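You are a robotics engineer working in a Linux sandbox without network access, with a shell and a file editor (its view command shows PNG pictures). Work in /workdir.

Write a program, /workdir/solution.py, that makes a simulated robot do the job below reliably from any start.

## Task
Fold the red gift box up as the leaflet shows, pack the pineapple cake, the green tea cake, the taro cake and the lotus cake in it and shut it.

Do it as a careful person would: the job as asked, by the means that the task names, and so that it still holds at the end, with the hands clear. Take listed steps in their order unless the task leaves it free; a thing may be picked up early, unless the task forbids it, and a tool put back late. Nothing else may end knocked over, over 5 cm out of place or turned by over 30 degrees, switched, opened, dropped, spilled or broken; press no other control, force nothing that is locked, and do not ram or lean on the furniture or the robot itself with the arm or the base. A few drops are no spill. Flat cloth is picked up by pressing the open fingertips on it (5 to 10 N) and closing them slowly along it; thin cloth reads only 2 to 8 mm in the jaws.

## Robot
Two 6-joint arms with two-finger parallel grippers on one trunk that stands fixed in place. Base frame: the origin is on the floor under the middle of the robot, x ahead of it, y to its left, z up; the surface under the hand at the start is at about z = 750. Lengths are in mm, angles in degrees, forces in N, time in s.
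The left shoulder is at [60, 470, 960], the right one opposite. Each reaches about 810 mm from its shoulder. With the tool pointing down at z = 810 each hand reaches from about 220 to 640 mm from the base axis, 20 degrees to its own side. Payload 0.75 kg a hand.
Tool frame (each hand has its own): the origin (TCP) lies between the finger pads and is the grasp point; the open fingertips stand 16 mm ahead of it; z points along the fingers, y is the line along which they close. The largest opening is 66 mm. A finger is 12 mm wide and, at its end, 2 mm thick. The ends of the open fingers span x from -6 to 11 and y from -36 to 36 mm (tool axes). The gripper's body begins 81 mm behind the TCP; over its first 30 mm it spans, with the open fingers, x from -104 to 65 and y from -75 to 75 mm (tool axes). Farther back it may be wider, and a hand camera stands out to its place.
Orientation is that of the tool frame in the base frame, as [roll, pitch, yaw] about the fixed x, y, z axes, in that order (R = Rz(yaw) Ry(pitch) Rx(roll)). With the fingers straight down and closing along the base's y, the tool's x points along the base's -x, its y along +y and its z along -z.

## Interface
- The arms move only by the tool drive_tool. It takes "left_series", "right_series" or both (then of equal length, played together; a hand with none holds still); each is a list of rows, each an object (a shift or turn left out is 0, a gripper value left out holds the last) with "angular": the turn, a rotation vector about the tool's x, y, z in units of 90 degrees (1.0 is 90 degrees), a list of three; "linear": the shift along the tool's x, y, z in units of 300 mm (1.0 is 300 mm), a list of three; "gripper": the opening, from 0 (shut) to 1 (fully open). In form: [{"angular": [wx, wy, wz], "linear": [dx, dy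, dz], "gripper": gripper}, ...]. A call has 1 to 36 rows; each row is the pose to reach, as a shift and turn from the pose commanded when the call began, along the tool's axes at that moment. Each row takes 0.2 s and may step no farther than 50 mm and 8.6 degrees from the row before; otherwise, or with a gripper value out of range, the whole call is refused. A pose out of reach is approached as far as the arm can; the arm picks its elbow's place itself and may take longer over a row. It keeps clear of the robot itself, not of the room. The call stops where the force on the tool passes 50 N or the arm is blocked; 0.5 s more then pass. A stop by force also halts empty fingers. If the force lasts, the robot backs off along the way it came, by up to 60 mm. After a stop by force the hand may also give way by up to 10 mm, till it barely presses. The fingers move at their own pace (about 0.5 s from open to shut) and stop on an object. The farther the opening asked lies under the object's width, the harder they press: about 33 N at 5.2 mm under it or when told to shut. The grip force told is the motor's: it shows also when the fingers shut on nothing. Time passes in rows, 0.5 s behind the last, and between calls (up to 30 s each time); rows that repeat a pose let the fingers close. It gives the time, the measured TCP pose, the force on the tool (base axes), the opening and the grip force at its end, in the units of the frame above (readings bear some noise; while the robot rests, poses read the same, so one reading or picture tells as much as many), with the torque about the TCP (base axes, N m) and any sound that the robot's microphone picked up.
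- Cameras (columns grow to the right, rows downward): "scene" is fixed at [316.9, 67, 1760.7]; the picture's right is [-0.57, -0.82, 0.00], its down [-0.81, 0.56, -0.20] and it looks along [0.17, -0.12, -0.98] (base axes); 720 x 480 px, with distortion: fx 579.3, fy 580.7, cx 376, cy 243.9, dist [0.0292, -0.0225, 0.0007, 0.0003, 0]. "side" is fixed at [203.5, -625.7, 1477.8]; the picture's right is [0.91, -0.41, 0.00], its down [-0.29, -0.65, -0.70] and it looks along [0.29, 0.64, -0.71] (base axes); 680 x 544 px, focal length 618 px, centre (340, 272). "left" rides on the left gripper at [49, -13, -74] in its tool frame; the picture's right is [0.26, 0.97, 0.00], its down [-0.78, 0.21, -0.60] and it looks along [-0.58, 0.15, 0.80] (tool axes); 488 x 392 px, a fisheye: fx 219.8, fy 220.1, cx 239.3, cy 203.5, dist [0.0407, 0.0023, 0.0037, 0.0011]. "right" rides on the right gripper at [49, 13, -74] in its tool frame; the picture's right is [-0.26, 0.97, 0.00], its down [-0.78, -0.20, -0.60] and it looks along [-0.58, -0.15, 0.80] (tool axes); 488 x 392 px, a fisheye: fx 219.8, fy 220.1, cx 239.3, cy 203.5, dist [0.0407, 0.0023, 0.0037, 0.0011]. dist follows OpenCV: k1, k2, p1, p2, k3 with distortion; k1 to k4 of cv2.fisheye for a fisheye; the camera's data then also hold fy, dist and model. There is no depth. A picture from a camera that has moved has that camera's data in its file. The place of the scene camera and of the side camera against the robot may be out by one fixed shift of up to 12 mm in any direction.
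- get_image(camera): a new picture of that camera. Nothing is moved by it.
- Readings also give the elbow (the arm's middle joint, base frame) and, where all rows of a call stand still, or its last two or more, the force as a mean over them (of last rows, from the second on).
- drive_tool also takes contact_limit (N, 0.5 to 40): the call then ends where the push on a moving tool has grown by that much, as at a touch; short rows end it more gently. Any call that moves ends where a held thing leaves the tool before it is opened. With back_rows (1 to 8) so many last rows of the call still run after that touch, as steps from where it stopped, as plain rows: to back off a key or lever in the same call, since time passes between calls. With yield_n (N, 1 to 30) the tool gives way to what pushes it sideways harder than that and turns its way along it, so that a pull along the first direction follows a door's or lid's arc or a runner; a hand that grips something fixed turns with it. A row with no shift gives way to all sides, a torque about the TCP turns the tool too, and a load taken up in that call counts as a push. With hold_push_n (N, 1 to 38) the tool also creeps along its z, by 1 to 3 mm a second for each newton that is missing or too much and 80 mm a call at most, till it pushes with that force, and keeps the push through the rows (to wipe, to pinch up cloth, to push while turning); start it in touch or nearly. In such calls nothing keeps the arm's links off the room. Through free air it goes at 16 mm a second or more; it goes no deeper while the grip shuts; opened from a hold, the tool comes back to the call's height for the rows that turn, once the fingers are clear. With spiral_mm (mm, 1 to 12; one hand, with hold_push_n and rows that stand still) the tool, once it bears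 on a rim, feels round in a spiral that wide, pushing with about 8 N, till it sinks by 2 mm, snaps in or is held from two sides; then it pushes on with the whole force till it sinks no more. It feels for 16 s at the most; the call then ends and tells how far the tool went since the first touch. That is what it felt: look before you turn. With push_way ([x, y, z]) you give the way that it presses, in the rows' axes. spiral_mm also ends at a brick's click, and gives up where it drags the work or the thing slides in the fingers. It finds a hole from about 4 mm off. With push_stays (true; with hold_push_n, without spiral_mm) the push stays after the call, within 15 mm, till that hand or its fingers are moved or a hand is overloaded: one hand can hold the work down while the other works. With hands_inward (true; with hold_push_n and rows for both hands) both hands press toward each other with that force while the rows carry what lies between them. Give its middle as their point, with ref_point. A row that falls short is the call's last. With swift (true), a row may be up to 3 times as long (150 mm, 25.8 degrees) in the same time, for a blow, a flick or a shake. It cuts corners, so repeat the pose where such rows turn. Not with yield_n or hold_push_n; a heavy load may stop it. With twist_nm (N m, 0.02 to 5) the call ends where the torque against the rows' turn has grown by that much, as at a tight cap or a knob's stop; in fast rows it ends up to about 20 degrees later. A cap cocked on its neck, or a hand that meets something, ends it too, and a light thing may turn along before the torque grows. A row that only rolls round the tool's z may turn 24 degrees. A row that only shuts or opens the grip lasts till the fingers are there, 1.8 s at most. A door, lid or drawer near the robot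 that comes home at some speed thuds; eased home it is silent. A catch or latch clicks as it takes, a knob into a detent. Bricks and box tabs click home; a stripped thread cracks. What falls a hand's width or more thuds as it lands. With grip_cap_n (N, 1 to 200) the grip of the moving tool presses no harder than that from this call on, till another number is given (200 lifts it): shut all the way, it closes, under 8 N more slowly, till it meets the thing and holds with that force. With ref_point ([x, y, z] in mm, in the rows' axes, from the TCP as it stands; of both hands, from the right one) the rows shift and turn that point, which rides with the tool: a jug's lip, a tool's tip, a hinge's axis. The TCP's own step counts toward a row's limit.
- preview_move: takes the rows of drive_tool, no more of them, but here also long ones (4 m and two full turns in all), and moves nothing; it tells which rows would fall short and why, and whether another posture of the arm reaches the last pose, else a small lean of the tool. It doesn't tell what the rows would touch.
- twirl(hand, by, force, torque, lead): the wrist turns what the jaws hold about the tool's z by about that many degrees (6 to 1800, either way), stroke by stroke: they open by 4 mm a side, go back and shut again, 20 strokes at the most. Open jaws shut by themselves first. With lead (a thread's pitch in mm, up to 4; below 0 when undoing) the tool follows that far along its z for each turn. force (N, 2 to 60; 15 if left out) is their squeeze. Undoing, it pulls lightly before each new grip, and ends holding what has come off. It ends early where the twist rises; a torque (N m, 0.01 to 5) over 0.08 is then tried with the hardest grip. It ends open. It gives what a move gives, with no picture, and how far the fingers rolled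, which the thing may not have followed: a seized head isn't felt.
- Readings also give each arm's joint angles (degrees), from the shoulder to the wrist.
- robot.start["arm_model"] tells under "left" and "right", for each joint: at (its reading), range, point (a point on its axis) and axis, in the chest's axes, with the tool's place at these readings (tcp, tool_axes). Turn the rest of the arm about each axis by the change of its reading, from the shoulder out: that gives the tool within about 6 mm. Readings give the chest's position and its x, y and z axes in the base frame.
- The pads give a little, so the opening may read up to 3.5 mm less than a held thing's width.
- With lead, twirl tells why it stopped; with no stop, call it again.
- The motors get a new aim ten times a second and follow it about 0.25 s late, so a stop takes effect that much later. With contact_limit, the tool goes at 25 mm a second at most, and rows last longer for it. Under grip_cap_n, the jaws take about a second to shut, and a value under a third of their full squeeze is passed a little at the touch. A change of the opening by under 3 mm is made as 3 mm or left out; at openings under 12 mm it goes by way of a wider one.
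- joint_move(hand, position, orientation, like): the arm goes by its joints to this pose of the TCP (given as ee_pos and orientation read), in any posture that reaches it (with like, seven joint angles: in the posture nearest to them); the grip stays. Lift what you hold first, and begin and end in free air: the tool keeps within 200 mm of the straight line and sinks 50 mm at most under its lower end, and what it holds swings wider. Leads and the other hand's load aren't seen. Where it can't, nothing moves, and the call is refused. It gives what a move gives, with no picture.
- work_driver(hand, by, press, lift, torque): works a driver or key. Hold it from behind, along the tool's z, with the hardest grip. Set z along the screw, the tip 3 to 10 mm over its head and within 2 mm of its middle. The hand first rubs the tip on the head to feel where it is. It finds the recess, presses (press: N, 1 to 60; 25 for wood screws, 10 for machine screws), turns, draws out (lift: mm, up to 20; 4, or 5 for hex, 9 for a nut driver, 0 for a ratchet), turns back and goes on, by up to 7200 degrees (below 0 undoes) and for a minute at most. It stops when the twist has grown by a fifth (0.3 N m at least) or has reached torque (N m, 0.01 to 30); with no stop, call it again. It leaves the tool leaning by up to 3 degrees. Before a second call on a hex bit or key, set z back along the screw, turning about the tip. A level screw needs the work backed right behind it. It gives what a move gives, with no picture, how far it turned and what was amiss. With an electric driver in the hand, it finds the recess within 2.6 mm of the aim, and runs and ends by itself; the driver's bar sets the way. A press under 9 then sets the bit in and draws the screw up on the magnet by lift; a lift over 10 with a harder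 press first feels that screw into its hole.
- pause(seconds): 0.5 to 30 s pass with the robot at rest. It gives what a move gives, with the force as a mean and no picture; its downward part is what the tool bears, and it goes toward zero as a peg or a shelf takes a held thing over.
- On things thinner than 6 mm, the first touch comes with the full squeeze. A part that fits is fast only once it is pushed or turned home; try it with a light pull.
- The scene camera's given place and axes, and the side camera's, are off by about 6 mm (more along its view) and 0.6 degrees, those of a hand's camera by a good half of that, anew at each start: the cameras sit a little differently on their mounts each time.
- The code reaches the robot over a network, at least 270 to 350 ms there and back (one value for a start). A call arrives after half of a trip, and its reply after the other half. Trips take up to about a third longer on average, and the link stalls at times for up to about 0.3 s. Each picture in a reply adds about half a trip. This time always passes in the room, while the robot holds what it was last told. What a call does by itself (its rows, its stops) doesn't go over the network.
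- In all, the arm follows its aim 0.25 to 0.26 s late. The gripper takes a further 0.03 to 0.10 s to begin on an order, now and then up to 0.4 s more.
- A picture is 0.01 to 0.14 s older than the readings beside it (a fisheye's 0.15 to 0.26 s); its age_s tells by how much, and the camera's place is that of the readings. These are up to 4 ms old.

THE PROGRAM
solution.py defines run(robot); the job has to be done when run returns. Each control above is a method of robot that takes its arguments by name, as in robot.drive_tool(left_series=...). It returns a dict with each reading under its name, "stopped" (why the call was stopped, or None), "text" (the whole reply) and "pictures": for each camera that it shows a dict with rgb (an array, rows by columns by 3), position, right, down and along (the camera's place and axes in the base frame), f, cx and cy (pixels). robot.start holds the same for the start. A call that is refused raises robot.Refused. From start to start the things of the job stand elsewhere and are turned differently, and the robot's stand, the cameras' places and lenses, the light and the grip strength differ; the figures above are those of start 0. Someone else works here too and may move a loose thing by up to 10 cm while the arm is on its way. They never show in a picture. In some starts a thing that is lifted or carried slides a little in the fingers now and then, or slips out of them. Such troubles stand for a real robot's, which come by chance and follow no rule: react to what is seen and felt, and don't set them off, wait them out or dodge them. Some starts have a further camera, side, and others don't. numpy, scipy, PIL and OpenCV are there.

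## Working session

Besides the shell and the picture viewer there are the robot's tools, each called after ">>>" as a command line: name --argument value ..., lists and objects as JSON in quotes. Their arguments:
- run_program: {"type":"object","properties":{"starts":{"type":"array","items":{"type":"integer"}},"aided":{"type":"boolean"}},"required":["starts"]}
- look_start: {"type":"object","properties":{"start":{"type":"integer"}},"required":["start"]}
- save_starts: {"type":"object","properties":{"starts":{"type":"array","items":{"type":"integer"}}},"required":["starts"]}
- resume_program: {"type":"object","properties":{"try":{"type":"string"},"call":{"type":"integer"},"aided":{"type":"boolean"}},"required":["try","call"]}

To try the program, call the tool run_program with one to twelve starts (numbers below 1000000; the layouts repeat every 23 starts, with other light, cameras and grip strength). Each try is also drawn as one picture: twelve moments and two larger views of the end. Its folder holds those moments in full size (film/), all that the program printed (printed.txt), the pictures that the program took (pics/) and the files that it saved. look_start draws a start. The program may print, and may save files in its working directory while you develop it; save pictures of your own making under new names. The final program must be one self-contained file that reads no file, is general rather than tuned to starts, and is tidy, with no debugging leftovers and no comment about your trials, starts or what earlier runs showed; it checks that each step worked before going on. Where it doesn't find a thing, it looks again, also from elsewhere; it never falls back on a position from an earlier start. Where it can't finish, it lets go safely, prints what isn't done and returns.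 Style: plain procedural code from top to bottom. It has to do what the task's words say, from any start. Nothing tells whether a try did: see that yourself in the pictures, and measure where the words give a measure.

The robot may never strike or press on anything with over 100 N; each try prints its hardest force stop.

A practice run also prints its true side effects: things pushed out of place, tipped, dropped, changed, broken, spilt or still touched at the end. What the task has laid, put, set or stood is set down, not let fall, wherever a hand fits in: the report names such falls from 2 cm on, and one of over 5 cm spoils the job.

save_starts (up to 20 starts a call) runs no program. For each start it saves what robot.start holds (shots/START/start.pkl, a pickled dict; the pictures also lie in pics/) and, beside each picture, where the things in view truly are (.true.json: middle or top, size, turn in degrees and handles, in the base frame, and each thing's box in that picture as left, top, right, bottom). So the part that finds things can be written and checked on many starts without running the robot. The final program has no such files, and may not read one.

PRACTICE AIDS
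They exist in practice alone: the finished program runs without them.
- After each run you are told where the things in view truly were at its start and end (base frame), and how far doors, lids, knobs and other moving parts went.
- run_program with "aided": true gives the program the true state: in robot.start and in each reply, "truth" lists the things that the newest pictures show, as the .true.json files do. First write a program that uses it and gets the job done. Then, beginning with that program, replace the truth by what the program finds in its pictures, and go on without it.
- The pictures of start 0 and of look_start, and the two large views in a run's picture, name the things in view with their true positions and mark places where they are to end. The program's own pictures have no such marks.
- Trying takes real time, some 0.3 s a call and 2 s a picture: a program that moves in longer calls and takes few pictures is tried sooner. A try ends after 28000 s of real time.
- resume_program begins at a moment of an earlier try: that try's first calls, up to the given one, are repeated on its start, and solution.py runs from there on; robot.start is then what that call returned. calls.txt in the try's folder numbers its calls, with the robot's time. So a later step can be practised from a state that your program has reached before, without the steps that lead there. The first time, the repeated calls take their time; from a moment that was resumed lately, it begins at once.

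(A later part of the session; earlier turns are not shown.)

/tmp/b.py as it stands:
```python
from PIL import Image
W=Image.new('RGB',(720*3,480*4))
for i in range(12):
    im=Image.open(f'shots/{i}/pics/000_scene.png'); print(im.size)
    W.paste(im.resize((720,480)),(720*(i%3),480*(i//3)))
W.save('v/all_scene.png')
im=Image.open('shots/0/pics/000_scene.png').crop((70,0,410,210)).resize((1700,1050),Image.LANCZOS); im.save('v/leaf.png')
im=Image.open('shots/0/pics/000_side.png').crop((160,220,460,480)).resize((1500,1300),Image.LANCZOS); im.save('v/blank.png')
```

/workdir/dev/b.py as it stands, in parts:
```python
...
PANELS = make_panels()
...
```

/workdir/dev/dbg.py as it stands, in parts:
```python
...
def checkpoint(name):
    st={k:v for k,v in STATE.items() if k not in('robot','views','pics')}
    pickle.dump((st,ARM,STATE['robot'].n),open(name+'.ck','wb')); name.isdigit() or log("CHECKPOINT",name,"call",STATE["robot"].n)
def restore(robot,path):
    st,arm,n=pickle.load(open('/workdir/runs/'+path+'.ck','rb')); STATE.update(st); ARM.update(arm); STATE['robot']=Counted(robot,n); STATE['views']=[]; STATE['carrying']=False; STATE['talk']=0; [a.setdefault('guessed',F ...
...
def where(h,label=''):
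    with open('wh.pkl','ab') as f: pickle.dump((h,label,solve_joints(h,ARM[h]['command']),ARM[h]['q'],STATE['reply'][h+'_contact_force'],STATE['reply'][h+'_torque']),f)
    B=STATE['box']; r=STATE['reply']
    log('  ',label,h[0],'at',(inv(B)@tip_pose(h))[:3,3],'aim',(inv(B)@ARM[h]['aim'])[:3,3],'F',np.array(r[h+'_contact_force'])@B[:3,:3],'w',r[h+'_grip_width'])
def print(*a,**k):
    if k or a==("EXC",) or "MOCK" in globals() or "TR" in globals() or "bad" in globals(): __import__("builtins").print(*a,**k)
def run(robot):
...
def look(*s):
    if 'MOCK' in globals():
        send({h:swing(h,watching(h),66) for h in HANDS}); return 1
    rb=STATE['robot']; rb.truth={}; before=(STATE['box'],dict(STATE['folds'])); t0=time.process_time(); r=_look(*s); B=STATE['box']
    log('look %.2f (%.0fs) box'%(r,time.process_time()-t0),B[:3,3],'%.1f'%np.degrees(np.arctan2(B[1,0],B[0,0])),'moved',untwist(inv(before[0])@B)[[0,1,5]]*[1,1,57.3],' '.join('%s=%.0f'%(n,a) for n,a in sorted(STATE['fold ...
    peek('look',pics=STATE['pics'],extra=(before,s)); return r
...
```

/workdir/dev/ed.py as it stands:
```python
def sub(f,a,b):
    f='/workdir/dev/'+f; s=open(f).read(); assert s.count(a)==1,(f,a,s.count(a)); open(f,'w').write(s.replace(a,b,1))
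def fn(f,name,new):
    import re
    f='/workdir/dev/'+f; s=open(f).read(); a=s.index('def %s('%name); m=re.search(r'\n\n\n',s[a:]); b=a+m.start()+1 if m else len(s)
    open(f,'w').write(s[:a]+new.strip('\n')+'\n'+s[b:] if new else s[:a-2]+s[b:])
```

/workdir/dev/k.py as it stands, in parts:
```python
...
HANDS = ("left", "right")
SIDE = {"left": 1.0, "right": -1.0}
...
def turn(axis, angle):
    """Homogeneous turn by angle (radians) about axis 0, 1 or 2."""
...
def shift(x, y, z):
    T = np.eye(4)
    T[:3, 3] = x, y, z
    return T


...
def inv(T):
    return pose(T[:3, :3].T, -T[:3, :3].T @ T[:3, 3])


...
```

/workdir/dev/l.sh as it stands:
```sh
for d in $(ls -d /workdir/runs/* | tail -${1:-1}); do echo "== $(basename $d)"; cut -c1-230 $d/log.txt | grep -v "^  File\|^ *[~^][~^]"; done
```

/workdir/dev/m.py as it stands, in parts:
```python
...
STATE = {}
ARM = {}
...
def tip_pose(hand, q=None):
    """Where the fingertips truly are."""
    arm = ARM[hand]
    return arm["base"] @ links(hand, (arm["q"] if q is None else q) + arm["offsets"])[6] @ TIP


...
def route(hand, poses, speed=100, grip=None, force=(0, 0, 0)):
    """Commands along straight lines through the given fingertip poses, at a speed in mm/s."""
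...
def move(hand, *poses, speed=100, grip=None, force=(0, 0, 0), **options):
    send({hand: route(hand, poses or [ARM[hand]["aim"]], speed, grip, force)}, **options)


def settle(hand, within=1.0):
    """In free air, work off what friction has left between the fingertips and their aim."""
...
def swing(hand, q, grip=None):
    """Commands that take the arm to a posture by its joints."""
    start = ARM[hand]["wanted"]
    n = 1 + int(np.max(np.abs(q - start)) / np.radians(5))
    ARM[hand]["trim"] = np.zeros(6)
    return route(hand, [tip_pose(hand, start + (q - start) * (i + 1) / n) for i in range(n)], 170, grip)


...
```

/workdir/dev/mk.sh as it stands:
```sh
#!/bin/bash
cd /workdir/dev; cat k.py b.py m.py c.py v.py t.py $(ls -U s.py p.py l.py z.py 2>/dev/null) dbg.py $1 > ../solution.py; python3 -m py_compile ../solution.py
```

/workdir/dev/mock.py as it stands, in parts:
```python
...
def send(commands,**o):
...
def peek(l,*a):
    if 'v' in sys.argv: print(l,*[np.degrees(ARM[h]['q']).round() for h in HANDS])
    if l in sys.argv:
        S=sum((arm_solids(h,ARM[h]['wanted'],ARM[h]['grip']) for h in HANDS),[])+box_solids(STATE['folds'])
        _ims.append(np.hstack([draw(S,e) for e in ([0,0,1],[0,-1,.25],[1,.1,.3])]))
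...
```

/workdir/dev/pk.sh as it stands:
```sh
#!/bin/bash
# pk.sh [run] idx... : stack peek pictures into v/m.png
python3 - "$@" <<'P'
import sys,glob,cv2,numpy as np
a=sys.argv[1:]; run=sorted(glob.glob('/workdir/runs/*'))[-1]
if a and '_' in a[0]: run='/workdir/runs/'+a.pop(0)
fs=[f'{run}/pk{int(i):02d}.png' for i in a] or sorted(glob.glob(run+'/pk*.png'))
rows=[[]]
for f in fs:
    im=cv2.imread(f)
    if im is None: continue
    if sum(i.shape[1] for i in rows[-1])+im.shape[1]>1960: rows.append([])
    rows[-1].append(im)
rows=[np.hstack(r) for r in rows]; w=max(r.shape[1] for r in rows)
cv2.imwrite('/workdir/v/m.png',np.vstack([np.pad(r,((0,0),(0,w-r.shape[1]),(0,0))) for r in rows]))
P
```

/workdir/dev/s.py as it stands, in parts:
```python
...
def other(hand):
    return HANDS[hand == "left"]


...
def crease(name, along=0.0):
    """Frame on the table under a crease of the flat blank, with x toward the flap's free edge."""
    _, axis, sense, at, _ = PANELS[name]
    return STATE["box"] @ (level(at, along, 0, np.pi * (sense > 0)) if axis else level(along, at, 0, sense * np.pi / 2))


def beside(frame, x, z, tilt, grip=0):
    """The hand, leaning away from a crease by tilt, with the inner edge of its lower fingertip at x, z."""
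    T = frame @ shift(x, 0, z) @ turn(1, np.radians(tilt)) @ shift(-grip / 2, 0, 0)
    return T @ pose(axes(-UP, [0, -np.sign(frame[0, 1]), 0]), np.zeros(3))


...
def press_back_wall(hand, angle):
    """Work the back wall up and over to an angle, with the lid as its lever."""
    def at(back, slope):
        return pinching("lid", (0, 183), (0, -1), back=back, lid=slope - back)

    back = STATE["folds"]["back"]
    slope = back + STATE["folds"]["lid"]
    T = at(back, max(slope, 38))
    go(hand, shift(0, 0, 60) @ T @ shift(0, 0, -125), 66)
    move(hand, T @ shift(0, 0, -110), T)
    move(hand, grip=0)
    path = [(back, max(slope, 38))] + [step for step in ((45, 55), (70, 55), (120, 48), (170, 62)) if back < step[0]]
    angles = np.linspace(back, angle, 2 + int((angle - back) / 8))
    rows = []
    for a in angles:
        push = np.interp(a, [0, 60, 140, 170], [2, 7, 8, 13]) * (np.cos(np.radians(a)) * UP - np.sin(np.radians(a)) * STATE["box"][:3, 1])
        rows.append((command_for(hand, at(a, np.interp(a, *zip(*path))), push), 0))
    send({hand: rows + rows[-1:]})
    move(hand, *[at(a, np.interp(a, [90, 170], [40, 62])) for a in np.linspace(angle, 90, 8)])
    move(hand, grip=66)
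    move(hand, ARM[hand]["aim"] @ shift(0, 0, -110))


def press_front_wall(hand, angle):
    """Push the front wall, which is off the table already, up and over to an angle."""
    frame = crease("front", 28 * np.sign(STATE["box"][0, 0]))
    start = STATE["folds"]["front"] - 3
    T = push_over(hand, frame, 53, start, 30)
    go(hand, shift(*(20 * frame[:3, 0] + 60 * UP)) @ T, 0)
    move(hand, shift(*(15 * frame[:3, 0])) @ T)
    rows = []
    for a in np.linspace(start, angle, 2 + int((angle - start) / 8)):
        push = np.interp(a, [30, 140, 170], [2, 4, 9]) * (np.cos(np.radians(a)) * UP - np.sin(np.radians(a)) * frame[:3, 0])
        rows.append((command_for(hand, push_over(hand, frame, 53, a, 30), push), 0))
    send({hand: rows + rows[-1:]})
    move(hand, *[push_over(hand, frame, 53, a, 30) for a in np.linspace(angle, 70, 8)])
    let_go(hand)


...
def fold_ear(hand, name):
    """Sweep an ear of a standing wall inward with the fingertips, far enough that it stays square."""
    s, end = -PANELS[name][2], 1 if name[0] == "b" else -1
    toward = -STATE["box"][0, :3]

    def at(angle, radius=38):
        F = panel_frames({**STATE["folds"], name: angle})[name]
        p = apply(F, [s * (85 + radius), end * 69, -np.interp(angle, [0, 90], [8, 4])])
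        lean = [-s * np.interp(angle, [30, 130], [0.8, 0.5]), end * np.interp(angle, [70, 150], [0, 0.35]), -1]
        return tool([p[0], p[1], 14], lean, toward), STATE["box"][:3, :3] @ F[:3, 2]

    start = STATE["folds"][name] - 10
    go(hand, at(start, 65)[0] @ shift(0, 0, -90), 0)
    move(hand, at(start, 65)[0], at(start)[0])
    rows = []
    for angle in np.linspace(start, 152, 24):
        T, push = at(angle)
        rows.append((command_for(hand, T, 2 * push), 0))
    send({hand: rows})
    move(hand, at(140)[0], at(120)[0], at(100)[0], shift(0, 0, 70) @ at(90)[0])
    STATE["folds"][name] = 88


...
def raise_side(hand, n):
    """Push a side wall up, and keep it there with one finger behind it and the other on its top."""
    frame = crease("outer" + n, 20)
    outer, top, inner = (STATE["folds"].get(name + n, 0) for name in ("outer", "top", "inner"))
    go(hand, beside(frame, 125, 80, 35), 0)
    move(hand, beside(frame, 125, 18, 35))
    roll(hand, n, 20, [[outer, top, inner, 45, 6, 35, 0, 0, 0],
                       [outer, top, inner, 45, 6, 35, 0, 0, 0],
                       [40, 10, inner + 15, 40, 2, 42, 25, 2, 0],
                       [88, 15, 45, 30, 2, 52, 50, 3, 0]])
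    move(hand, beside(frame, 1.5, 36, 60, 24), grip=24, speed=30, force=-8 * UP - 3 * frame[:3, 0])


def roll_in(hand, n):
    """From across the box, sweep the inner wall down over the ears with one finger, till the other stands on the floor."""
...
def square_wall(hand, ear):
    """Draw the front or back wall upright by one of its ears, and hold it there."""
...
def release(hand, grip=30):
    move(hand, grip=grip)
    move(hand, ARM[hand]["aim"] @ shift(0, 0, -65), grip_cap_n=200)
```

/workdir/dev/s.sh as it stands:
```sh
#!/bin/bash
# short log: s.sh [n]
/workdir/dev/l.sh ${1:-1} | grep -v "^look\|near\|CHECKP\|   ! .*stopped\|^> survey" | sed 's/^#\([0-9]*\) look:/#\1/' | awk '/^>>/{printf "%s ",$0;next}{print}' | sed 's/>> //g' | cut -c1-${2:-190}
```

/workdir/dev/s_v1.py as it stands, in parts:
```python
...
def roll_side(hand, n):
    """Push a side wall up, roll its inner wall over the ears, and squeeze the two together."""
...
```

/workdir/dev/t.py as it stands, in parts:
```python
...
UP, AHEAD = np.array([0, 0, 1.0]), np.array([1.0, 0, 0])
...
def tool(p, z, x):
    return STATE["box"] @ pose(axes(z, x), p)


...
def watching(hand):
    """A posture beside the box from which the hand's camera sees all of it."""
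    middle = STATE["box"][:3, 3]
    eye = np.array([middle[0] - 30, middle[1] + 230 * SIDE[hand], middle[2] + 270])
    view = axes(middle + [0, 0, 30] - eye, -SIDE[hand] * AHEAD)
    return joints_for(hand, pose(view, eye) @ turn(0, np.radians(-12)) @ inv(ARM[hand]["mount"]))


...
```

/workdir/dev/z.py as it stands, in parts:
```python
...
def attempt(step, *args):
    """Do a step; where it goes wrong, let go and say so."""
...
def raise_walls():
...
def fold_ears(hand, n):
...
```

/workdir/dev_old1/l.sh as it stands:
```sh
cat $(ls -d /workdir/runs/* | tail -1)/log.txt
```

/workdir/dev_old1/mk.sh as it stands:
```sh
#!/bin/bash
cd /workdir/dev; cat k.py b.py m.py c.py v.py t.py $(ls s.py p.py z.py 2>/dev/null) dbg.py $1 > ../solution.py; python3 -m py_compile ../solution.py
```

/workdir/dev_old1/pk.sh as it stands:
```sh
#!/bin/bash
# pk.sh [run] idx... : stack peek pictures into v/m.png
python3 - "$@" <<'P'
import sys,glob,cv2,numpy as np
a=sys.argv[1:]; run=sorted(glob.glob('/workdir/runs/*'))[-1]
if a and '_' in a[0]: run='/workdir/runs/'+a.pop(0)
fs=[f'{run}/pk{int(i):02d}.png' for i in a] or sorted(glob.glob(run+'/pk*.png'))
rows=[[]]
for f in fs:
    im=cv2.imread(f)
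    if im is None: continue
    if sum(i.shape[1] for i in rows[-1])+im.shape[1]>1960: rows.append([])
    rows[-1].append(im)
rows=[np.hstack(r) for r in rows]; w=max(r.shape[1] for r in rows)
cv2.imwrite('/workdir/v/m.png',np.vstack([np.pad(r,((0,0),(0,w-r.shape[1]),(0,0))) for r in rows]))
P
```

>>> resume_program --try "071_start13" --call 327 --aided true

```text
start 13: the program ran to its end; ended at 667 s after 24 calls; force stops 0; side effects: gift box is still touched; gift box right side is still touched; gift box right roll is still touched; gift box right inner is still touched; picture: runs/072_start13/film.png
truly, at the start (base frame, mm): red gift box middle [399.0, -41.0, 743.0], turned 28.0 degrees; pineapple cake middle [561.0, 215.0, 753.0], turned -177.0 degrees; red gift box inside top [397.0, -38.0, 745.0], turned 28.0 degrees; green tea cake middle [367.0, 319.0, 753.0], turned -52.0 degrees; taro cake middle [366.0, -259.0, 753.0], turned -147.0 degrees; lotus cake middle [503.0, -405.0, 753.0], turned -41.0 degrees; red gift box left front ear middle [340.0, -161.0, 743.0], turned to -0.0 degrees (shut 90.0, open 0.0); red gift box front wall middle [436.0, -112.0, 743.0], turned to 0.0 degrees (shut 90.0, open 0.0); red gift box left outer wall middle [297.0, -94.0, 743.0], turned to -0.0 degrees (shut 90.0, open 0.0); red gift box lid middle [326.0, 100.0, 743.0], turned to -0.0 degrees (shut 90.0, open 0.0); red gift box tuck flap middle [291.0, 167.0, 743.0], turned to -0.0 degrees (shut 90.0, open 0.0); red gift box left wall top middle [271.0, -108.0, 743.0], turned to 0.0 degrees (shut 90.0, open 0.0); red gift box left inner wall middle [245.0, -122.0, 743.0], turned to 0.0 degrees (shut 90.0, open 0.0); red gift box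 right lid wing middle [410.0, 146.0, 743.0], turned to 0.0 degrees (shut 90.0, open 0.0); red gift box back wall middle [362.0, 30.0, 743.0], turned to -0.0 degrees (shut 90.0, open 0.0); red gift box left lid wing middle [240.0, 57.0, 743.0], turned to 0.0 degrees (shut 90.0, open 0.0)
truly, at the end (base frame, mm): red gift box middle [410.0, 6.0, 743.0], turned 90.0 degrees; pineapple cake middle [338.0, 441.0, 753.0], turned -177.0 degrees; red gift box inside top [406.0, 6.0, 745.0], turned 90.0 degrees; green tea cake middle [367.0, 319.0, 753.0], turned -52.0 degrees; taro cake middle [345.0, -301.0, 753.0], turned -147.0 degrees; lotus cake middle [503.0, -405.0, 753.0], turned -41.0 degrees; red gift box right back ear middle [376.0, 91.0, 771.0], turned to 89.5 degrees (shut 90.0, open 0.0); red gift box right wall top middle [409.0, 91.0, 797.0], turned to 77.0 degrees (shut 90.0, open 0.0); red gift box right outer wall middle [409.0, 94.0, 770.0], turned to 89.8 degrees (shut 90.0, open 0.0); red gift box right inner wall middle [410.0, 87.0, 772.0], turned to 102.0 degrees (shut 90.0, open 0.0); red gift box front wall middle [467.0, 6.0, 769.0], turned to 82.9 degrees (shut 90.0, open 0.0); red gift box right lid wing middle [307.0, 102.0, 829.0], turned to 1.2 degrees (shut 90.0, open 0.0); red gift box back wall middle [352.0, 6.0, 770.0], turned to 82.9 degrees (shut 90.0, open 0.0); red gift box lid middle [308.0, 6.0, 828.0], turned to -45.0 degrees (shut 90.0, open 0.0); red gift box left front ear middle [444.0, -84.0, 771.0], turned to 78.2 degrees (shut 90.0, open 0.0); red gift box left back ear middle [376.0, -82.0, 771.0], turned to 84.0 degrees (shut 90.0, open 0.0)
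truly, parts that move: red gift box left front ear turns from 90 (shut) to 0 (open) degrees: -0 at the start, -0 to 78.3 on the way, 78.2 at the end; red gift box front wall turns from 90 (shut) to 0 (open) degrees: 0 at the start, 0 to 82.9 on the way, 82.9 at the end; red gift box left outer wall turns from 90 (shut) to 0 (open) degrees: -0 at the start, -0 to 1.3 on the way, 1 at the end; red gift box lid turns from 90 (shut) to 0 (open) degrees: -0 at the start, -45 to -0 on the way, -45 at the end; red gift box tuck flap turns from 90 (shut) to 0 (open) degrees: -0 at the start, -0 to -0 on the way, -0 at the end; red gift box left wall top turns from 90 (shut) to 0 (open) degrees: 0 at the start, 0 to 0 on the way, 0 at the end; red gift box left inner wall turns from 90 (shut) to 0 (open) degrees: 0 at the start, 0 to 0 on the way, -0 at the end; red gift box right lid wing turns from 90 (shut) to 0 (open) degrees: 0 at the start, 0 to 1.2 on the way, 1.2 at the end
```

```bash
cd /workdir/dev; ./l.sh 1 | sed 's/aim \[[^]]*\]//'| cut -c1-130
```

```text
== 072_start13
    l at [84.7 22.2 41.7]  F [ 0.7 -3.5 12.3] w 27.4
    r at [ 61.3 -16.3  14.3]  F [-9. -2. 14.] w 39.7
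#0 down: back=81 bear+=89 bear-=84 fear+=89 fear-=78 front=81 inner+=110 lid=-45 outer+=90 top+=63 | box 411 5 745 90 t1
    l at [84.2 22.7 40.9]  F [ 9.6 -4.8 13.9] w 28.1
    r at [ 63.6 -16.   13.5]  F [-10.3  -3.3   9.3] w 39.1
#1 down: inner+=114 | box 411 6 744 90 t0
    l at [83.7 23.5 40.8]  F [18.8 -2.7 18.2] w 28.9
    r at [ 66.8 -15.   13.6]  F [-18.4  -4.8  11.3] w 37.6
#2 down: inner+=116 | box 410 6 744 90 t0
    l at [83.7 24.1 40.5]  F [13.  -3.9 24.2] w 29.1
    r at [ 66.7 -14.5  13.3]  F [-13.6  -6.1   9. ] w 37.8
#3 down: inner+=114 top+=66 | box 410 6 743 90 t0
    l at [83.7 24.7 38.8]  F [ 6.6 -5.9 33.5] w 30.2
    r at [ 66.6 -14.5  12.7]  F [-7.  -5.   9.4] w 37.8
#4 down: inner+=109 top+=71 | box 410 6 743 90 t0
    l at [83.4 24.7 37.5]  F [ 1.4 -4.4 41.9] w 31.0
    r at [ 66.  -14.4  12.2]  F [-3.8 -4.5  8. ] w 36.9
#5 down: back=83 front=83 inner+=102 top+=77 | box 410 6 743 90 t0
CHECKPOINT end call 351
```

```bash
cd /workdir/dev
python3 - <<'E'
from ed import *
sub('s.py','''    move(hand, beside(frame, 1.5, 36, 60, 24), grip=24, speed=30, force=-8 * UP - 3 * frame[:3, 0])
''','''    for z, tilt, grip, press in ((30, 56, 30, 10), (26, 52, 28, 24), (36, 60, 22, 9)):
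        move(hand, beside(frame, 1.5, z, tilt, grip), grip=grip, speed=30, force=-press * UP - 3 * frame[:3, 0])
        where(hand); peek('p',('left','scene'))
''')
E
cat > e19.py <<'E'
def main(robot):
    restore(robot,'067_start13/held')
    hand,n,far='left','+','-'
    frame=crease('outer+',20); out=frame[:3,0]; C=('left','right','scene')
    raise_side(hand,n)
    STATE['folds'].update({'outer+':90,'top+':50,'inner+':60})
    release(other(hand)); where(hand); peek('free',('right','scene'))
    checkpoint('up')
    roll_in(other(hand), n); where('right'); peek('in',C)
    for push in (20,6):
        send({hand:route(hand,[ARM[hand]['aim']],force=-14*UP-push*out),'right':route('right',[ARM['right']['aim']],force=-18*UP+push*out)})
        where(hand); where('right'); peek('push',C)
    checkpoint('in')
    move(hand,beside(frame,12,48,60,22)); where('right'); peek('off',C)
    move(hand,beside(frame,8,66,62),grip=0,speed=40)
    move(hand,beside(frame,-10,62,62),speed=30); settle(hand); where(hand)
    for f in (10,20,30,38):
        move(hand,beside(frame,-10,58,62),force=-f*UP); where(hand); peek('down',C)
        if STATE['heard']: break
E
./mk.sh e19.py; python3 mock.py 2>&1 | grep -v "^  *[lr] at" | tail -4
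```

```text
  WARN ['main:1712'] {'hands': (9, 'fing-1', 'fing+1', '4/4')}
mock ok
```

>>> resume_program --try "067_start13" --call 297 --aided true

```text
start 13: the program ran to its end; ended at 671 s after 54 calls; force stops 0; side effects: gift box is still touched; gift box right inner is still touched; gift box right roll is still touched; picture: runs/073_start13/film.png
truly, at the start (base frame, mm): red gift box middle [399.0, -41.0, 743.0], turned 28.0 degrees; pineapple cake middle [561.0, 215.0, 753.0], turned -177.0 degrees; red gift box inside top [397.0, -38.0, 745.0], turned 28.0 degrees; green tea cake middle [367.0, 319.0, 753.0], turned -52.0 degrees; taro cake middle [366.0, -259.0, 753.0], turned -147.0 degrees; lotus cake middle [503.0, -405.0, 753.0], turned -41.0 degrees; red gift box left front ear middle [340.0, -161.0, 743.0], turned to -0.0 degrees (shut 90.0, open 0.0); red gift box front wall middle [436.0, -112.0, 743.0], turned to 0.0 degrees (shut 90.0, open 0.0); red gift box left outer wall middle [297.0, -94.0, 743.0], turned to -0.0 degrees (shut 90.0, open 0.0); red gift box lid middle [326.0, 100.0, 743.0], turned to -0.0 degrees (shut 90.0, open 0.0); red gift box tuck flap middle [291.0, 167.0, 743.0], turned to -0.0 degrees (shut 90.0, open 0.0); red gift box left wall top middle [271.0, -108.0, 743.0], turned to 0.0 degrees (shut 90.0, open 0.0); red gift box left inner wall middle [245.0, -122.0, 743.0], turned to 0.0 degrees (shut 90.0, open 0.0); red gift box right lid wing middle [410.0, 146.0, 743.0], turned to 0.0 degrees (shut 90.0, open 0.0); red gift box back wall middle [362.0, 30.0, 743.0], turned to -0.0 degrees (shut 90.0, open 0.0); red gift box left lid wing middle [240.0, 57.0, 743.0], turned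 to 0.0 degrees (shut 90.0, open 0.0)
truly, at the end (base frame, mm): red gift box middle [403.0, 15.0, 743.0], turned 88.0 degrees; pineapple cake middle [338.0, 441.0, 753.0], turned -177.0 degrees; red gift box inside top [399.0, 15.0, 745.0], turned 88.0 degrees; green tea cake middle [367.0, 319.0, 753.0], turned -52.0 degrees; taro cake middle [345.0, -301.0, 753.0], turned -147.0 degrees; lotus cake middle [503.0, -405.0, 753.0], turned -41.0 degrees; red gift box right wall top middle [407.0, 101.0, 797.0], turned to 78.6 degrees (shut 90.0, open 0.0); red gift box right inner wall middle [406.0, 92.0, 772.0], turned to 88.9 degrees (shut 90.0, open 0.0); red gift box right outer wall middle [407.0, 104.0, 770.0], turned to 89.4 degrees (shut 90.0, open 0.0); red gift box right back ear middle [372.0, 101.0, 771.0], turned to 90.5 degrees (shut 90.0, open 0.0); red gift box front wall middle [460.0, 13.0, 769.0], turned to 82.2 degrees (shut 90.0, open 0.0); red gift box back wall middle [345.0, 18.0, 770.0], turned to 82.2 degrees (shut 90.0, open 0.0); red gift box right lid wing middle [303.0, 116.0, 828.0], turned to 1.2 degrees (shut 90.0, open 0.0); red gift box lid middle [300.0, 20.0, 827.0], turned to -45.2 degrees (shut 90.0, open 0.0); red gift box left front ear middle [434.0, -76.0, 771.0], turned to 78.2 degrees (shut 90.0, open 0.0); red gift box left back ear middle [365.0, -71.0, 771.0], turned to 83.9 degrees (shut 90.0, open 0.0)
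truly, parts that move: red gift box left front ear turns from 90 (shut) to 0 (open) degrees: -0 at the start, -0 to 78.3 on the way, 78.2 at the end; red gift box front wall turns from 90 (shut) to 0 (open) degrees: 0 at the start, 0 to 82.2 on the way, 82.2 at the end; red gift box left outer wall turns from 90 (shut) to 0 (open) degrees: -0 at the start, -0 to 1.3 on the way, 0.9 at the end; red gift box lid turns from 90 (shut) to 0 (open) degrees: -0 at the start, -45.2 to -0 on the way, -45.2 at the end; red gift box tuck flap turns from 90 (shut) to 0 (open) degrees: -0 at the start, -0 to -0 on the way, -0 at the end; red gift box left wall top turns from 90 (shut) to 0 (open) degrees: 0 at the start, 0 to 0 on the way, 0 at the end; red gift box left inner wall turns from 90 (shut) to 0 (open) degrees: 0 at the start, 0 to 0 on the way, -0 at the end; red gift box right lid wing turns from 90 (shut) to 0 (open) degrees: 0 at the start, 0 to 1.2 on the way, 1.2 at the end
```

```bash
cd /workdir/dev; ./l.sh 1 | sed 's/aim \[[^]]*\]//'| cut -c1-130
```

```text
== 073_start13
    l at [78.5 22.7 44.5]  F [ 1.  -0.2 11.7] w 32.7
#0 p: bear+=90 bear-=92 fear+=90 fear-=78 inner+=66 outer+=90 top+=39 | box 409 1 743 88 t0
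    l at [78.2 22.3 42.6]  F [ 3.   2.5 18.7] w 31.0
#1 p: bear+=92 fear+=92 inner+=73 top+=46 | box 409 1 743 88 t0
    l at [83.3 22.7 42.4]  F [-1.6 -4.5  6.6] w 27.9
#2 p: bear+=89 fear+=88 inner+=84 outer+=84 top+=42 | box 409 1 743 88 t0
    l at [84.4 22.7 43.2]  F [ 2.1 -1.6  9.9] w 26.2
#3 free: back=79 bear-=84 inner+=89 top+=40 | box 410 1 747 88 t3
CHECKPOINT up call 313
    r at [ 59.5 -19.2  18.1]  F [-11.1  -1.   24.1] w 38.6
#4 in: front=79 inner+=123 lid=-45 outer+=90 | box 416 6 752 91 t6
    l at [86.4 21.2 41.3]  F [11.7 -3.3  9.9] w 26.8
    r at [ 60.8 -19.   16.8]  F [-18.   -0.4  19.3] w 38.8
#5 push: top+=43 | box 416 6 749 91 t4
    l at [86.4 21.6 41.2]  F [ 4.1 -0.7 13.7] w 27.2
    r at [ 61.3 -18.6  16. ]  F [-8.3  0.  19. ] w 38.4
#6 push:  | box 415 7 749 91 t4
CHECKPOINT in call 327
    r at [67.7 -8.5 15.8]  F [-3.2  0.1 17.4] w 37.2
#7 off: top+=40 | box 403 16 749 87 t4
    l at [78.5 19.2 61.7]  F [-2.2 -3.7 -4.4] w 0.0
    l at [78.6 18.9 59.2]  F [ 7.2  6.4 19.2] w 0.0
#8 down: inner+=119 top+=48 | box 403 15 743 88 t0
    l at [77.7 18.8 58.8]  F [ 4.4  5.5 25.5] w 0.0
#9 down: back=81 bear+=92 front=81 inner+=110 top+=57 | box 403 15 743 88 t0
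    l at [77.2 19.  57.1]  F [ 1.4  2.5 30.8] w 0.0
#10 down: inner+=97 top+=70 | box 403 15 743 88 t0
    l at [77.5 18.6 56.4]  F [ 1.5  2.1 39.7] w 0.0
#11 down: inner+=90 top+=78 | box 403 15 743 88 t0
CHECKPOINT end call 351
```

```bash
cd /workdir/dev; cp s.py s_y3.py; cp s_v1.py s.py
python3 - <<'E'
from ed import *
sub('s.py','[30, 140, 170], [2, 4, 9]','[30, 130, 170], [2, 4, 24]')
sub('s.py','[0, 60, 140, 170], [2, 7, 8, 13]','[0, 60, 140, 170], [2, 7, 8, 20]')
E
cat > e19.py <<'E'
def main(robot):
    restore(robot,'066_start13/173')
    raise_walls()
    for h,n in zip(HANDS,'+-'): fold_ears(h,n)
    attempt(work_side,'left','+'); look('outer+ inner+')
    hand,n,far='left','+','-'
    checkpoint('pried')
    square_wall(other(hand), "fear" + far)
    release(other(hand))
    square_wall(other(hand), "bear" + far)
    move(other(hand), force=-12 * UP)
    checkpoint('held')
    roll_side(hand, n); peek('sq',('scene',))
    checkpoint('sq')
    release(other(hand))
    send({other(hand): swing(other(hand), watching(other(hand)), 66)})
    near = shift(0, 45 * SIDE[hand] - STATE["box"][1, 3], 0)
    STATE["box"] = near @ STATE["box"]
    T, corner = near @ tip_pose(hand), crease("outer" + n) @ shift(0, 0, 54)
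    move(hand, T, speed=60); peek('near',('scene','right'))
    for a in np.radians(range(10, 41, 6)):
        tipped, clicked = corner @ turn(1, -a) @ shift(-22 * np.sin(a), 0, 0) @ inv(corner) @ T, bool(STATE["heard"])
        move(hand, tipped, speed=20, force=-14 * UP); where(hand); peek('t',('scene','right'))
        if clicked: break
E
./mk.sh e19.py
```

```text
(no output)
```

>>> resume_program --try "066_start13" --call 173 --aided true

```text
start 13: the program ran to its end; ended at 668 s after 166 calls; force stops 4, the hardest at 52 N; side effects: none; picture: runs/074_start13/film.png
truly, at the start (base frame, mm): red gift box middle [399.0, -41.0, 743.0], turned 28.0 degrees; pineapple cake middle [561.0, 215.0, 753.0], turned -177.0 degrees; red gift box inside top [397.0, -38.0, 745.0], turned 28.0 degrees; green tea cake middle [367.0, 319.0, 753.0], turned -52.0 degrees; taro cake middle [366.0, -259.0, 753.0], turned -147.0 degrees; lotus cake middle [503.0, -405.0, 753.0], turned -41.0 degrees; red gift box left front ear middle [340.0, -161.0, 743.0], turned to -0.0 degrees (shut 90.0, open 0.0); red gift box front wall middle [436.0, -112.0, 743.0], turned to 0.0 degrees (shut 90.0, open 0.0); red gift box left outer wall middle [297.0, -94.0, 743.0], turned to -0.0 degrees (shut 90.0, open 0.0); red gift box lid middle [326.0, 100.0, 743.0], turned to -0.0 degrees (shut 90.0, open 0.0); red gift box tuck flap middle [291.0, 167.0, 743.0], turned to -0.0 degrees (shut 90.0, open 0.0); red gift box left wall top middle [271.0, -108.0, 743.0], turned to 0.0 degrees (shut 90.0, open 0.0); red gift box left inner wall middle [245.0, -122.0, 743.0], turned to 0.0 degrees (shut 90.0, open 0.0); red gift box right lid wing middle [410.0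, 146.0, 743.0], turned to 0.0 degrees (shut 90.0, open 0.0); red gift box back wall middle [362.0, 30.0, 743.0], turned to -0.0 degrees (shut 90.0, open 0.0); red gift box left lid wing middle [240.0, 57.0, 743.0], turned to 0.0 degrees (shut 90.0, open 0.0)
truly, at the end (base frame, mm): red gift box middle [413.0, 1.0, 743.0], turned 90.0 degrees; pineapple cake middle [338.0, 441.0, 753.0], turned -177.0 degrees; red gift box inside top [409.0, 1.0, 745.0], turned 90.0 degrees; green tea cake middle [367.0, 319.0, 753.0], turned -52.0 degrees; taro cake middle [345.0, -301.0, 753.0], turned -147.0 degrees; lotus cake middle [503.0, -405.0, 753.0], turned -41.0 degrees; red gift box left lid wing middle [301.0, -95.0, 823.0], turned to 1.0 degrees (shut 90.0, open 0.0); red gift box right lid wing middle [301.0, 98.0, 823.0], turned to 1.0 degrees (shut 90.0, open 0.0); red gift box left back ear middle [343.0, -105.0, 765.0], turned to -25.3 degrees (shut 90.0, open 0.0); red gift box right back ear middle [376.0, 88.0, 773.0], turned to 86.1 degrees (shut 90.0, open 0.0); red gift box left inner wall middle [413.0, -173.0, 744.0], turned to -0.0 degrees (shut 90.0, open 0.0); red gift box left front ear middle [451.0, -88.0, 773.0], turned to 79.1 degrees (shut 90.0, open 0.0); red gift box right inner wall middle [413.0, 175.0, 744.0], turned to -0.0 degrees (shut 90.0, open 0.0); red gift box left wall top middle [413.0, -144.0, 744.0], turned to 0.1 degrees (shut 90.0, open 0.0); red gift box right front ear middle [452.0, 90.0, 773.0], turned to 79.5 degrees (shut 90.0, open 0.0); red gift box right wall top middle [413.0, 146.0, 743.0], turned to 0.0 degrees (shut 90.0, open 0.0)
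truly, parts that move: red gift box left front ear turns from 90 (shut) to 0 (open) degrees: -0 at the start, -58 to 154 on the way, 79.1 at the end; red gift box front wall turns from 90 (shut) to 0 (open) degrees: 0 at the start, 0 to 156.7 on the way, 74.8 at the end; red gift box left outer wall turns from 90 (shut) to 0 (open) degrees: -0 at the start, -0 to 1.2 on the way, 0.7 at the end; red gift box lid turns from 90 (shut) to 0 (open) degrees: -0 at the start, -98.2 to 65.8 on the way, -44.8 at the end; red gift box tuck flap turns from 90 (shut) to 0 (open) degrees: -0 at the start, -1.5 to 11.1 on the way, -1.4 at the end; red gift box left wall top turns from 90 (shut) to 0 (open) degrees: 0 at the start, 0 to 0.1 on the way, 0.1 at the end; red gift box left inner wall turns from 90 (shut) to 0 (open) degrees: 0 at the start, 0 to 0 on the way, -0 at the end; red gift box right lid wing turns from 90 (shut) to 0 (open) degrees: 0 at the start, 0 to 3.2 on the way, 1 at the end
EXC
```

```bash
cd /workdir/dev; ./s.sh 1 | sed 's/aim \[[^]]*\]//'| cut -c1-150
```

```text
== 074_start13
173 work_front right #0 fear+=-36 fear-=-36 front=81 | box 344 -6 743 2 t0
186 work_back left #1 lid=28 | box 344 -6 743 2 t0
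203 work_back left #2 back=78 bear+=-31 bear-=-31 lid=-41 | box 344 -6 743 2 t0
220 turn_box right #3 bear+=-28 | box 412 1 744 89 t1
235 work_ears left #4 bear+=86 fear+=80 | box 412 2 743 89 t0
251 work_ears right TROUBLE stopped in row 8 (right hand):  limit at 51 N  ['work_ears:1499', 'fold_ear:977', 'move:377', 'send:1651', 'send:354']
#5 trouble: front=75 | box 412 2 743 89 t0
#6 fear-=79 | box 412 2 743 89 t0
276 work_ears right TROUBLE stopped in row 8 (right hand):  limit at 50 N  ['work_ears:1499', 'fold_ear:977', 'move:377', 'send:1651', 'send:354']
#7 trouble:  | box 413 1 743 90 t0
#8  | box 413 1 743 90 t0
297 work_ears right TROUBLE stopped in row 8 (right hand):  limit at 52 N  ['work_ears:1499', 'fold_ear:977', 'move:377', 'send:1651', 'send:354']
#9 trouble: bear-=-27 | box 413 1 743 90 t0
#10  | box 413 1 743 90 t0
318 work_ears right TROUBLE stopped in row 8 (right hand):  limit at 50 N  ['work_ears:1499', 'fold_ear:977', 'move:377', 'send:1651', 'send:354']
#11 trouble: back=76 | box 413 1 743 90 t0
#12  | box 413 1 743 90 t0
Traceback (most recent call last):
<run_path>.Trouble: the ears don't stay in
```

```bash
cd /workdir/dev; grep "^look" ../runs/074_start13/log.txt | sed -n '5,7p' | cut -c1-220; grep -n "   ! " ../runs/074_start13/log.txt | head -2 | cut -c1-400; sed -n '1,3p;86,92p' ../runs/074_start13/calls.txt | cut -c1-250; ls ../runs/074_start13/film | head -20
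```

```text
look 0.83 (0s) box [409.5   0.4 742.7] 89.1 moved [ 0.1  0.2 -0. ] back=78 bear+=92 bear-=-32 fear+=85 fear-=-37 front=81 lid=-43
look 0.83 (0s) box [409.8   0.3 742.7] 89.1 moved [-0.1 -0.3 -0. ] back=78 bear+=95 bear-=-31 fear+=83 fear-=81 front=76 lid=-44
look 0.82 (0s) box [410.6   0.1 742.7] 89.5 moved [-0.1 -0.8  0.5] back=78 bear+=95 bear-=-32 fear+=83 fear-=81 front=76 lid=-44
17:   ! 259 stopped in row 8 (right hand): the force on the tool passed its limit at 51 N (the readings are from after the stop); the commanded pose is now the measured one
23:   ! 280 stopped in row 8 (right hand): the force on the tool passed its limit at 50 N (the readings are from after the stop); the commanded pose is now the measured one
1 1.7 s joint_move
2 3.3 s joint_move
3 3.6 s get_image
86 159.8 s get_image
87 160.3 s get_image
88 160.8 s get_image
89 164.8 s drive_tool
90 166.2 s drive_tool
91 168.9 s drive_tool
92 173.7 s drive_tool
00_0s.png
01_43s.png
02_85s.png
03_109s.png
04_156s.png
05_224s.png
06_320s.png
07_426s.png
08_538s.png
09_575s.png
10_631s.png
11_668s.png
```

```bash
cd /workdir/dev; cat > e21.py <<'E'
def main(robot):
    restore(robot,'074_start13/251')
    _Q.clear(); fold_ear('right','bear-')
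    Q=np.degrees(list(_Q.values())); print(Q[10:32:2].round())
E
./mk.sh e21.py; python3 mock.py
```

```text
Traceback (most recent call last):
  File "/workdir/dev/mock.py", line 40, in <module>
    try: main(Mock()); print('mock ok')
         ~~~~^^^^^^^^
  File "<string>", line 1690, in main
  File "<string>", line 1636, in print
ValueError: The truth value of an array with more than one element is ambiguous. Use a.any() or a.all()
```

```bash
cd /workdir/dev; sed -i 's/if k or a==("EXC",) or/if k or str(a[:1])=="('"'"'EXC'"'"',)" or/' dbg.py; ./mk.sh e21.py; python3 mock.py
```

```text
[[ 42.  26. 128.  91.  27. -48.]
 [ 43.  30. 122.  89.  26. -44.]
 [ 43.  31. 121.  87.  26. -42.]
 [ 42.  31. 121.  86.  26. -43.]
 [ 40.  31. 120.  84.  27. -42.]
 [ 39.  31. 119.  82.  28. -41.]
 [ 37.  32. 117.  79.  29. -38.]
 [ 37.  33. 114.  75.  29. -35.]
 [ 37.  34. 111.  67.  29. -27.]
 [ 38.  35. 107.  60.  29. -18.]
 [ 39.  38. 101.  50.  33.  -8.]]
mock ok
```

```bash
cd /workdir/dev; ./pk.sh 5
```

```text
(no output)
```

View /workdir/v/m.png

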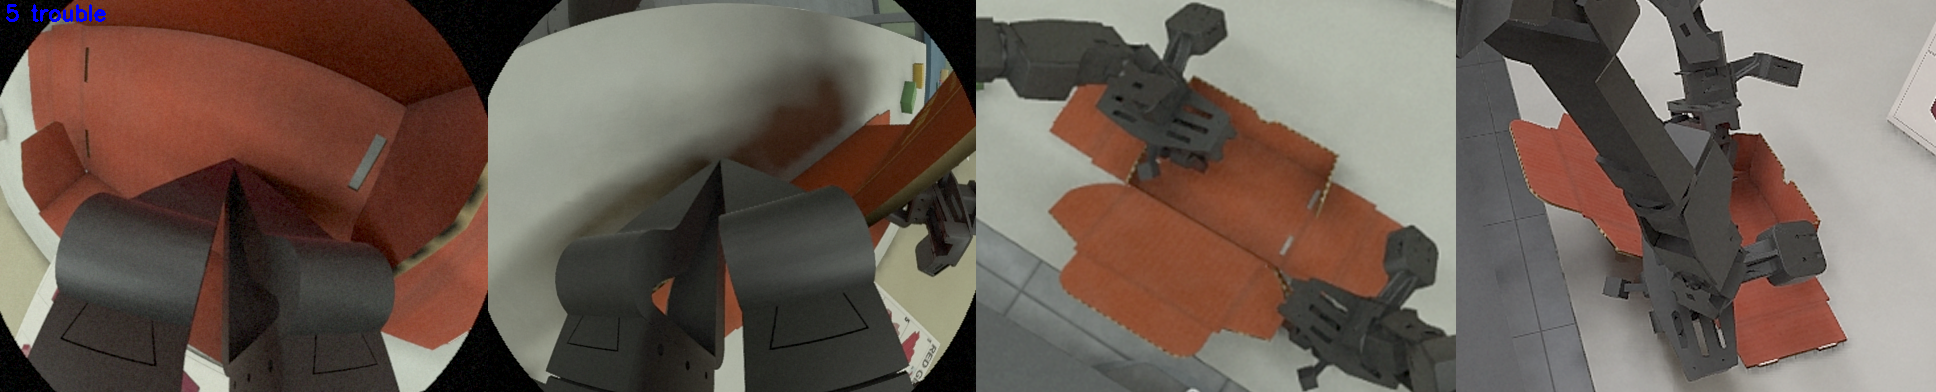

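```bash
cd /workdir/dev; cp s_v1.py s.py
python3 - <<'E'
from ed import *
sub('s.py','start = STATE["folds"][name] - 10','start = STATE["folds"][name] - 25')
E
cat > e19.py <<'E'
def main(robot):
    restore(robot,'067_start13/held')
    hand,n,far='left','+','-'
    roll_side(hand, n); peek('sq',('scene',))
    release(other(hand))
    STATE['folds']['front']=82
    square_wall(other(hand), "fear" + far)
    move(other(hand), force=-18 * UP);  peek('sq',('scene',))
    release(other(hand))
    send({other(hand): swing(other(hand), watching(other(hand)), 66)})
    checkpoint('sq')
    near = shift(0, 45 * SIDE[hand] - STATE["box"][1, 3], 0)
    STATE["box"] = near @ STATE["box"]
    T, corner = near @ tip_pose(hand), crease("outer" + n) @ shift(0, 0, 54)
    move(hand, T, speed=60); peek('near',('scene','right'))
    for a in np.radians(range(10, 41, 6)):
        tipped, clicked = corner @ turn(1, -a) @ shift(-22 * np.sin(a), 0, 0) @ inv(corner) @ T, bool(STATE["heard"])
        move(hand, tipped, speed=20, force=-14 * UP); where(hand); peek('t',('scene','right'))
        if clicked: break
E
./mk.sh e19.py
```

```text
(no output)
```

>>> resume_program --try "067_start13" --call 297 --aided true

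```text
start 13: the program ran to its end; ended at 669 s after 37 calls; force stops 0; side effects: gift box right side is still touched; gift box right roll is still touched; gift box right inner is still touched; picture: runs/075_start13/film.png
truly, at the start (base frame, mm): red gift box middle [399.0, -41.0, 743.0], turned 28.0 degrees; pineapple cake middle [561.0, 215.0, 753.0], turned -177.0 degrees; red gift box inside top [397.0, -38.0, 745.0], turned 28.0 degrees; green tea cake middle [367.0, 319.0, 753.0], turned -52.0 degrees; taro cake middle [366.0, -259.0, 753.0], turned -147.0 degrees; lotus cake middle [503.0, -405.0, 753.0], turned -41.0 degrees; red gift box left front ear middle [340.0, -161.0, 743.0], turned to -0.0 degrees (shut 90.0, open 0.0); red gift box front wall middle [436.0, -112.0, 743.0], turned to 0.0 degrees (shut 90.0, open 0.0); red gift box left outer wall middle [297.0, -94.0, 743.0], turned to -0.0 degrees (shut 90.0, open 0.0); red gift box lid middle [326.0, 100.0, 743.0], turned to -0.0 degrees (shut 90.0, open 0.0); red gift box tuck flap middle [291.0, 167.0, 743.0], turned to -0.0 degrees (shut 90.0, open 0.0); red gift box left wall top middle [271.0, -108.0, 743.0], turned to 0.0 degrees (shut 90.0, open 0.0); red gift box left inner wall middle [245.0, -122.0, 743.0], turned to 0.0 degrees (shut 90.0, open 0.0); red gift box right lid wing middle [410.0, 146.0, 743.0], turned to 0.0 degrees (shut 90.0, open 0.0); red gift box back wall middle [362.0, 30.0, 743.0], turned to -0.0 degrees (shut 90.0, open 0.0); red gift box left lid wing middle [240.0, 57.0, 743.0], turned to 0.0 degrees (shut 90.0, open 0.0)
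truly, at the end (base frame, mm): red gift box middle [410.0, 46.0, 743.0], turned 89.0 degrees; pineapple cake middle [338.0, 441.0, 753.0], turned -177.0 degrees; red gift box inside top [406.0, 46.0, 745.0], turned 89.0 degrees; green tea cake middle [367.0, 319.0, 753.0], turned -52.0 degrees; taro cake middle [345.0, -301.0, 753.0], turned -147.0 degrees; lotus cake middle [503.0, -405.0, 753.0], turned -41.0 degrees; red gift box right inner wall middle [411.0, 128.0, 773.0], turned to 116.6 degrees (shut 90.0, open 0.0); red gift box right outer wall middle [412.0, 134.0, 770.0], turned to 90.5 degrees (shut 90.0, open 0.0); red gift box right wall top middle [412.0, 131.0, 798.0], turned to 63.1 degrees (shut 90.0, open 0.0); red gift box right back ear middle [382.0, 132.0, 768.0], turned to 90.0 degrees (shut 90.0, open 0.0); red gift box right front ear middle [446.0, 131.0, 771.0], turned to 90.0 degrees (shut 90.0, open 0.0); red gift box back wall middle [357.0, 48.0, 770.0], turned to 91.6 degrees (shut 90.0, open 0.0); red gift box front wall middle [468.0, 45.0, 769.0], turned to 81.6 degrees (shut 90.0, open 0.0); red gift box right lid wing middle [323.0, 144.0, 835.0], turned to 1.2 degrees (shut 90.0, open 0.0); red gift box lid middle [321.0, 48.0, 834.0], turned to -45.0 degrees (shut 90.0, open 0.0); red gift box left back ear middle [378.0, -40.0, 768.0], turned to 84.0 degrees (shut 90.0, open 0.0)
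truly, parts that move: red gift box left front ear turns from 90 (shut) to 0 (open) degrees: -0 at the start, -0 to 89.2 on the way, 78.3 at the end; red gift box front wall turns from 90 (shut) to 0 (open) degrees: 0 at the start, 0 to 81.6 on the way, 81.6 at the end; red gift box left outer wall turns from 90 (shut) to 0 (open) degrees: -0 at the start, -0 to 0.9 on the way, 0.9 at the end; red gift box lid turns from 90 (shut) to 0 (open) degrees: -0 at the start, -45 to -0 on the way, -45 at the end; red gift box tuck flap turns from 90 (shut) to 0 (open) degrees: -0 at the start, -0 to -0 on the way, -0 at the end; red gift box left wall top turns from 90 (shut) to 0 (open) degrees: 0 at the start, 0 to 0 on the way, 0 at the end; red gift box left inner wall turns from 90 (shut) to 0 (open) degrees: 0 at the start, 0 to 0 on the way, -0 at the end; red gift box right lid wing turns from 90 (shut) to 0 (open) degrees: 0 at the start, 0 to 1.2 on the way, 1.2 at the end
EXC
```

```bash
cd /workdir/dev; ./s.sh 1 | sed 's/aim \[[^]]*\]//'| cut -c1-150
```

```text
== 075_start13
#0 sq: bear+=90 bear-=92 fear+=90 fear-=78 inner+=124 outer+=90 top+=50 | box 409 1 743 88 t0
#1 sq: bear-=84 fear-=88 front=81 inner+=120 top+=59 | box 411 1 743 89 t0
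    l at [86.4  0.9 21.2]  F [ 8.3  8.  16. ] w 10.6
#3 t: inner+=119 top+=61 | box 410 47 743 89 t0
    l at [88.   1.1 20.5]  F [ 9.3  7.3 16.2] w 14.2
#4 t:  | box 410 46 743 89 t0
    l at [89.7  1.1 19.8]  F [10.7  8.4 16.9] w 18.6
#5 t:  | box 410 46 743 89 t0
    l at [91.4  1.2 19.1]  F [ 9.1  7.5 17.9] w 23.0
#6 t: inner+=117 top+=63 | box 410 46 743 89 t0
    l at [92.7  1.2 17.9]  F [10.4  8.2 18. ] w 28.1
#7 t:  | box 410 46 743 89 t0
Traceback (most recent call last):
<run_path>.Trouble: a place is out of the left hand's reach [ 53.5  67.8  40.3 -24.4 104.3  52.6]
```

```bash
cd /workdir/dev
cat > e19.py <<'E'
def hold_ears(hand, n):
    def at(z):
        return tool([-PANELS["outer" + n][2] * 85, 0, z], -UP, -STATE["box"][0, :3])
    move(hand, at(80), at(13), grip=30)
    settle(hand)
    move(hand, grip=0, grip_cap_n=10); where(hand); peek('both',('right','scene'))
    move(hand, at(4), speed=10, force=-16 * UP); where(hand); peek('both',('right','scene'))
    move(hand, grip=0, force=-12 * UP, grip_cap_n=200); where(hand); peek('both',('right','scene'))
def main(robot):
    restore(robot,'067_start13/held')
    hand,n,far='left','+','-'
    release(other(hand))
    hold_ears(other(hand),far)
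    checkpoint('held')
    roll_side(hand, n); peek('sq',('scene',))
    release(other(hand))
    send({other(hand): swing(other(hand), watching(other(hand)), 66)})
    checkpoint('sq')
    near = shift(0, 45 * SIDE[hand] - STATE["box"][1, 3], 0)
    STATE["box"] = near @ STATE["box"]
    T, corner = near @ tip_pose(hand), crease("outer" + n) @ shift(0, 0, 54)
    move(hand, T, speed=60); peek('near',('scene','right'))
    for a in np.radians(range(10, 35, 6)):
        tipped, clicked = corner @ turn(1, -a) @ shift(-22 * np.sin(a), 0, 0) @ inv(corner) @ T, bool(STATE["heard"])
        move(hand, tipped, speed=20, force=-14 * UP); where(hand); peek('t',('scene','right'))
        if clicked: break
E
./mk.sh e19.py
```

```text
(no output)
```

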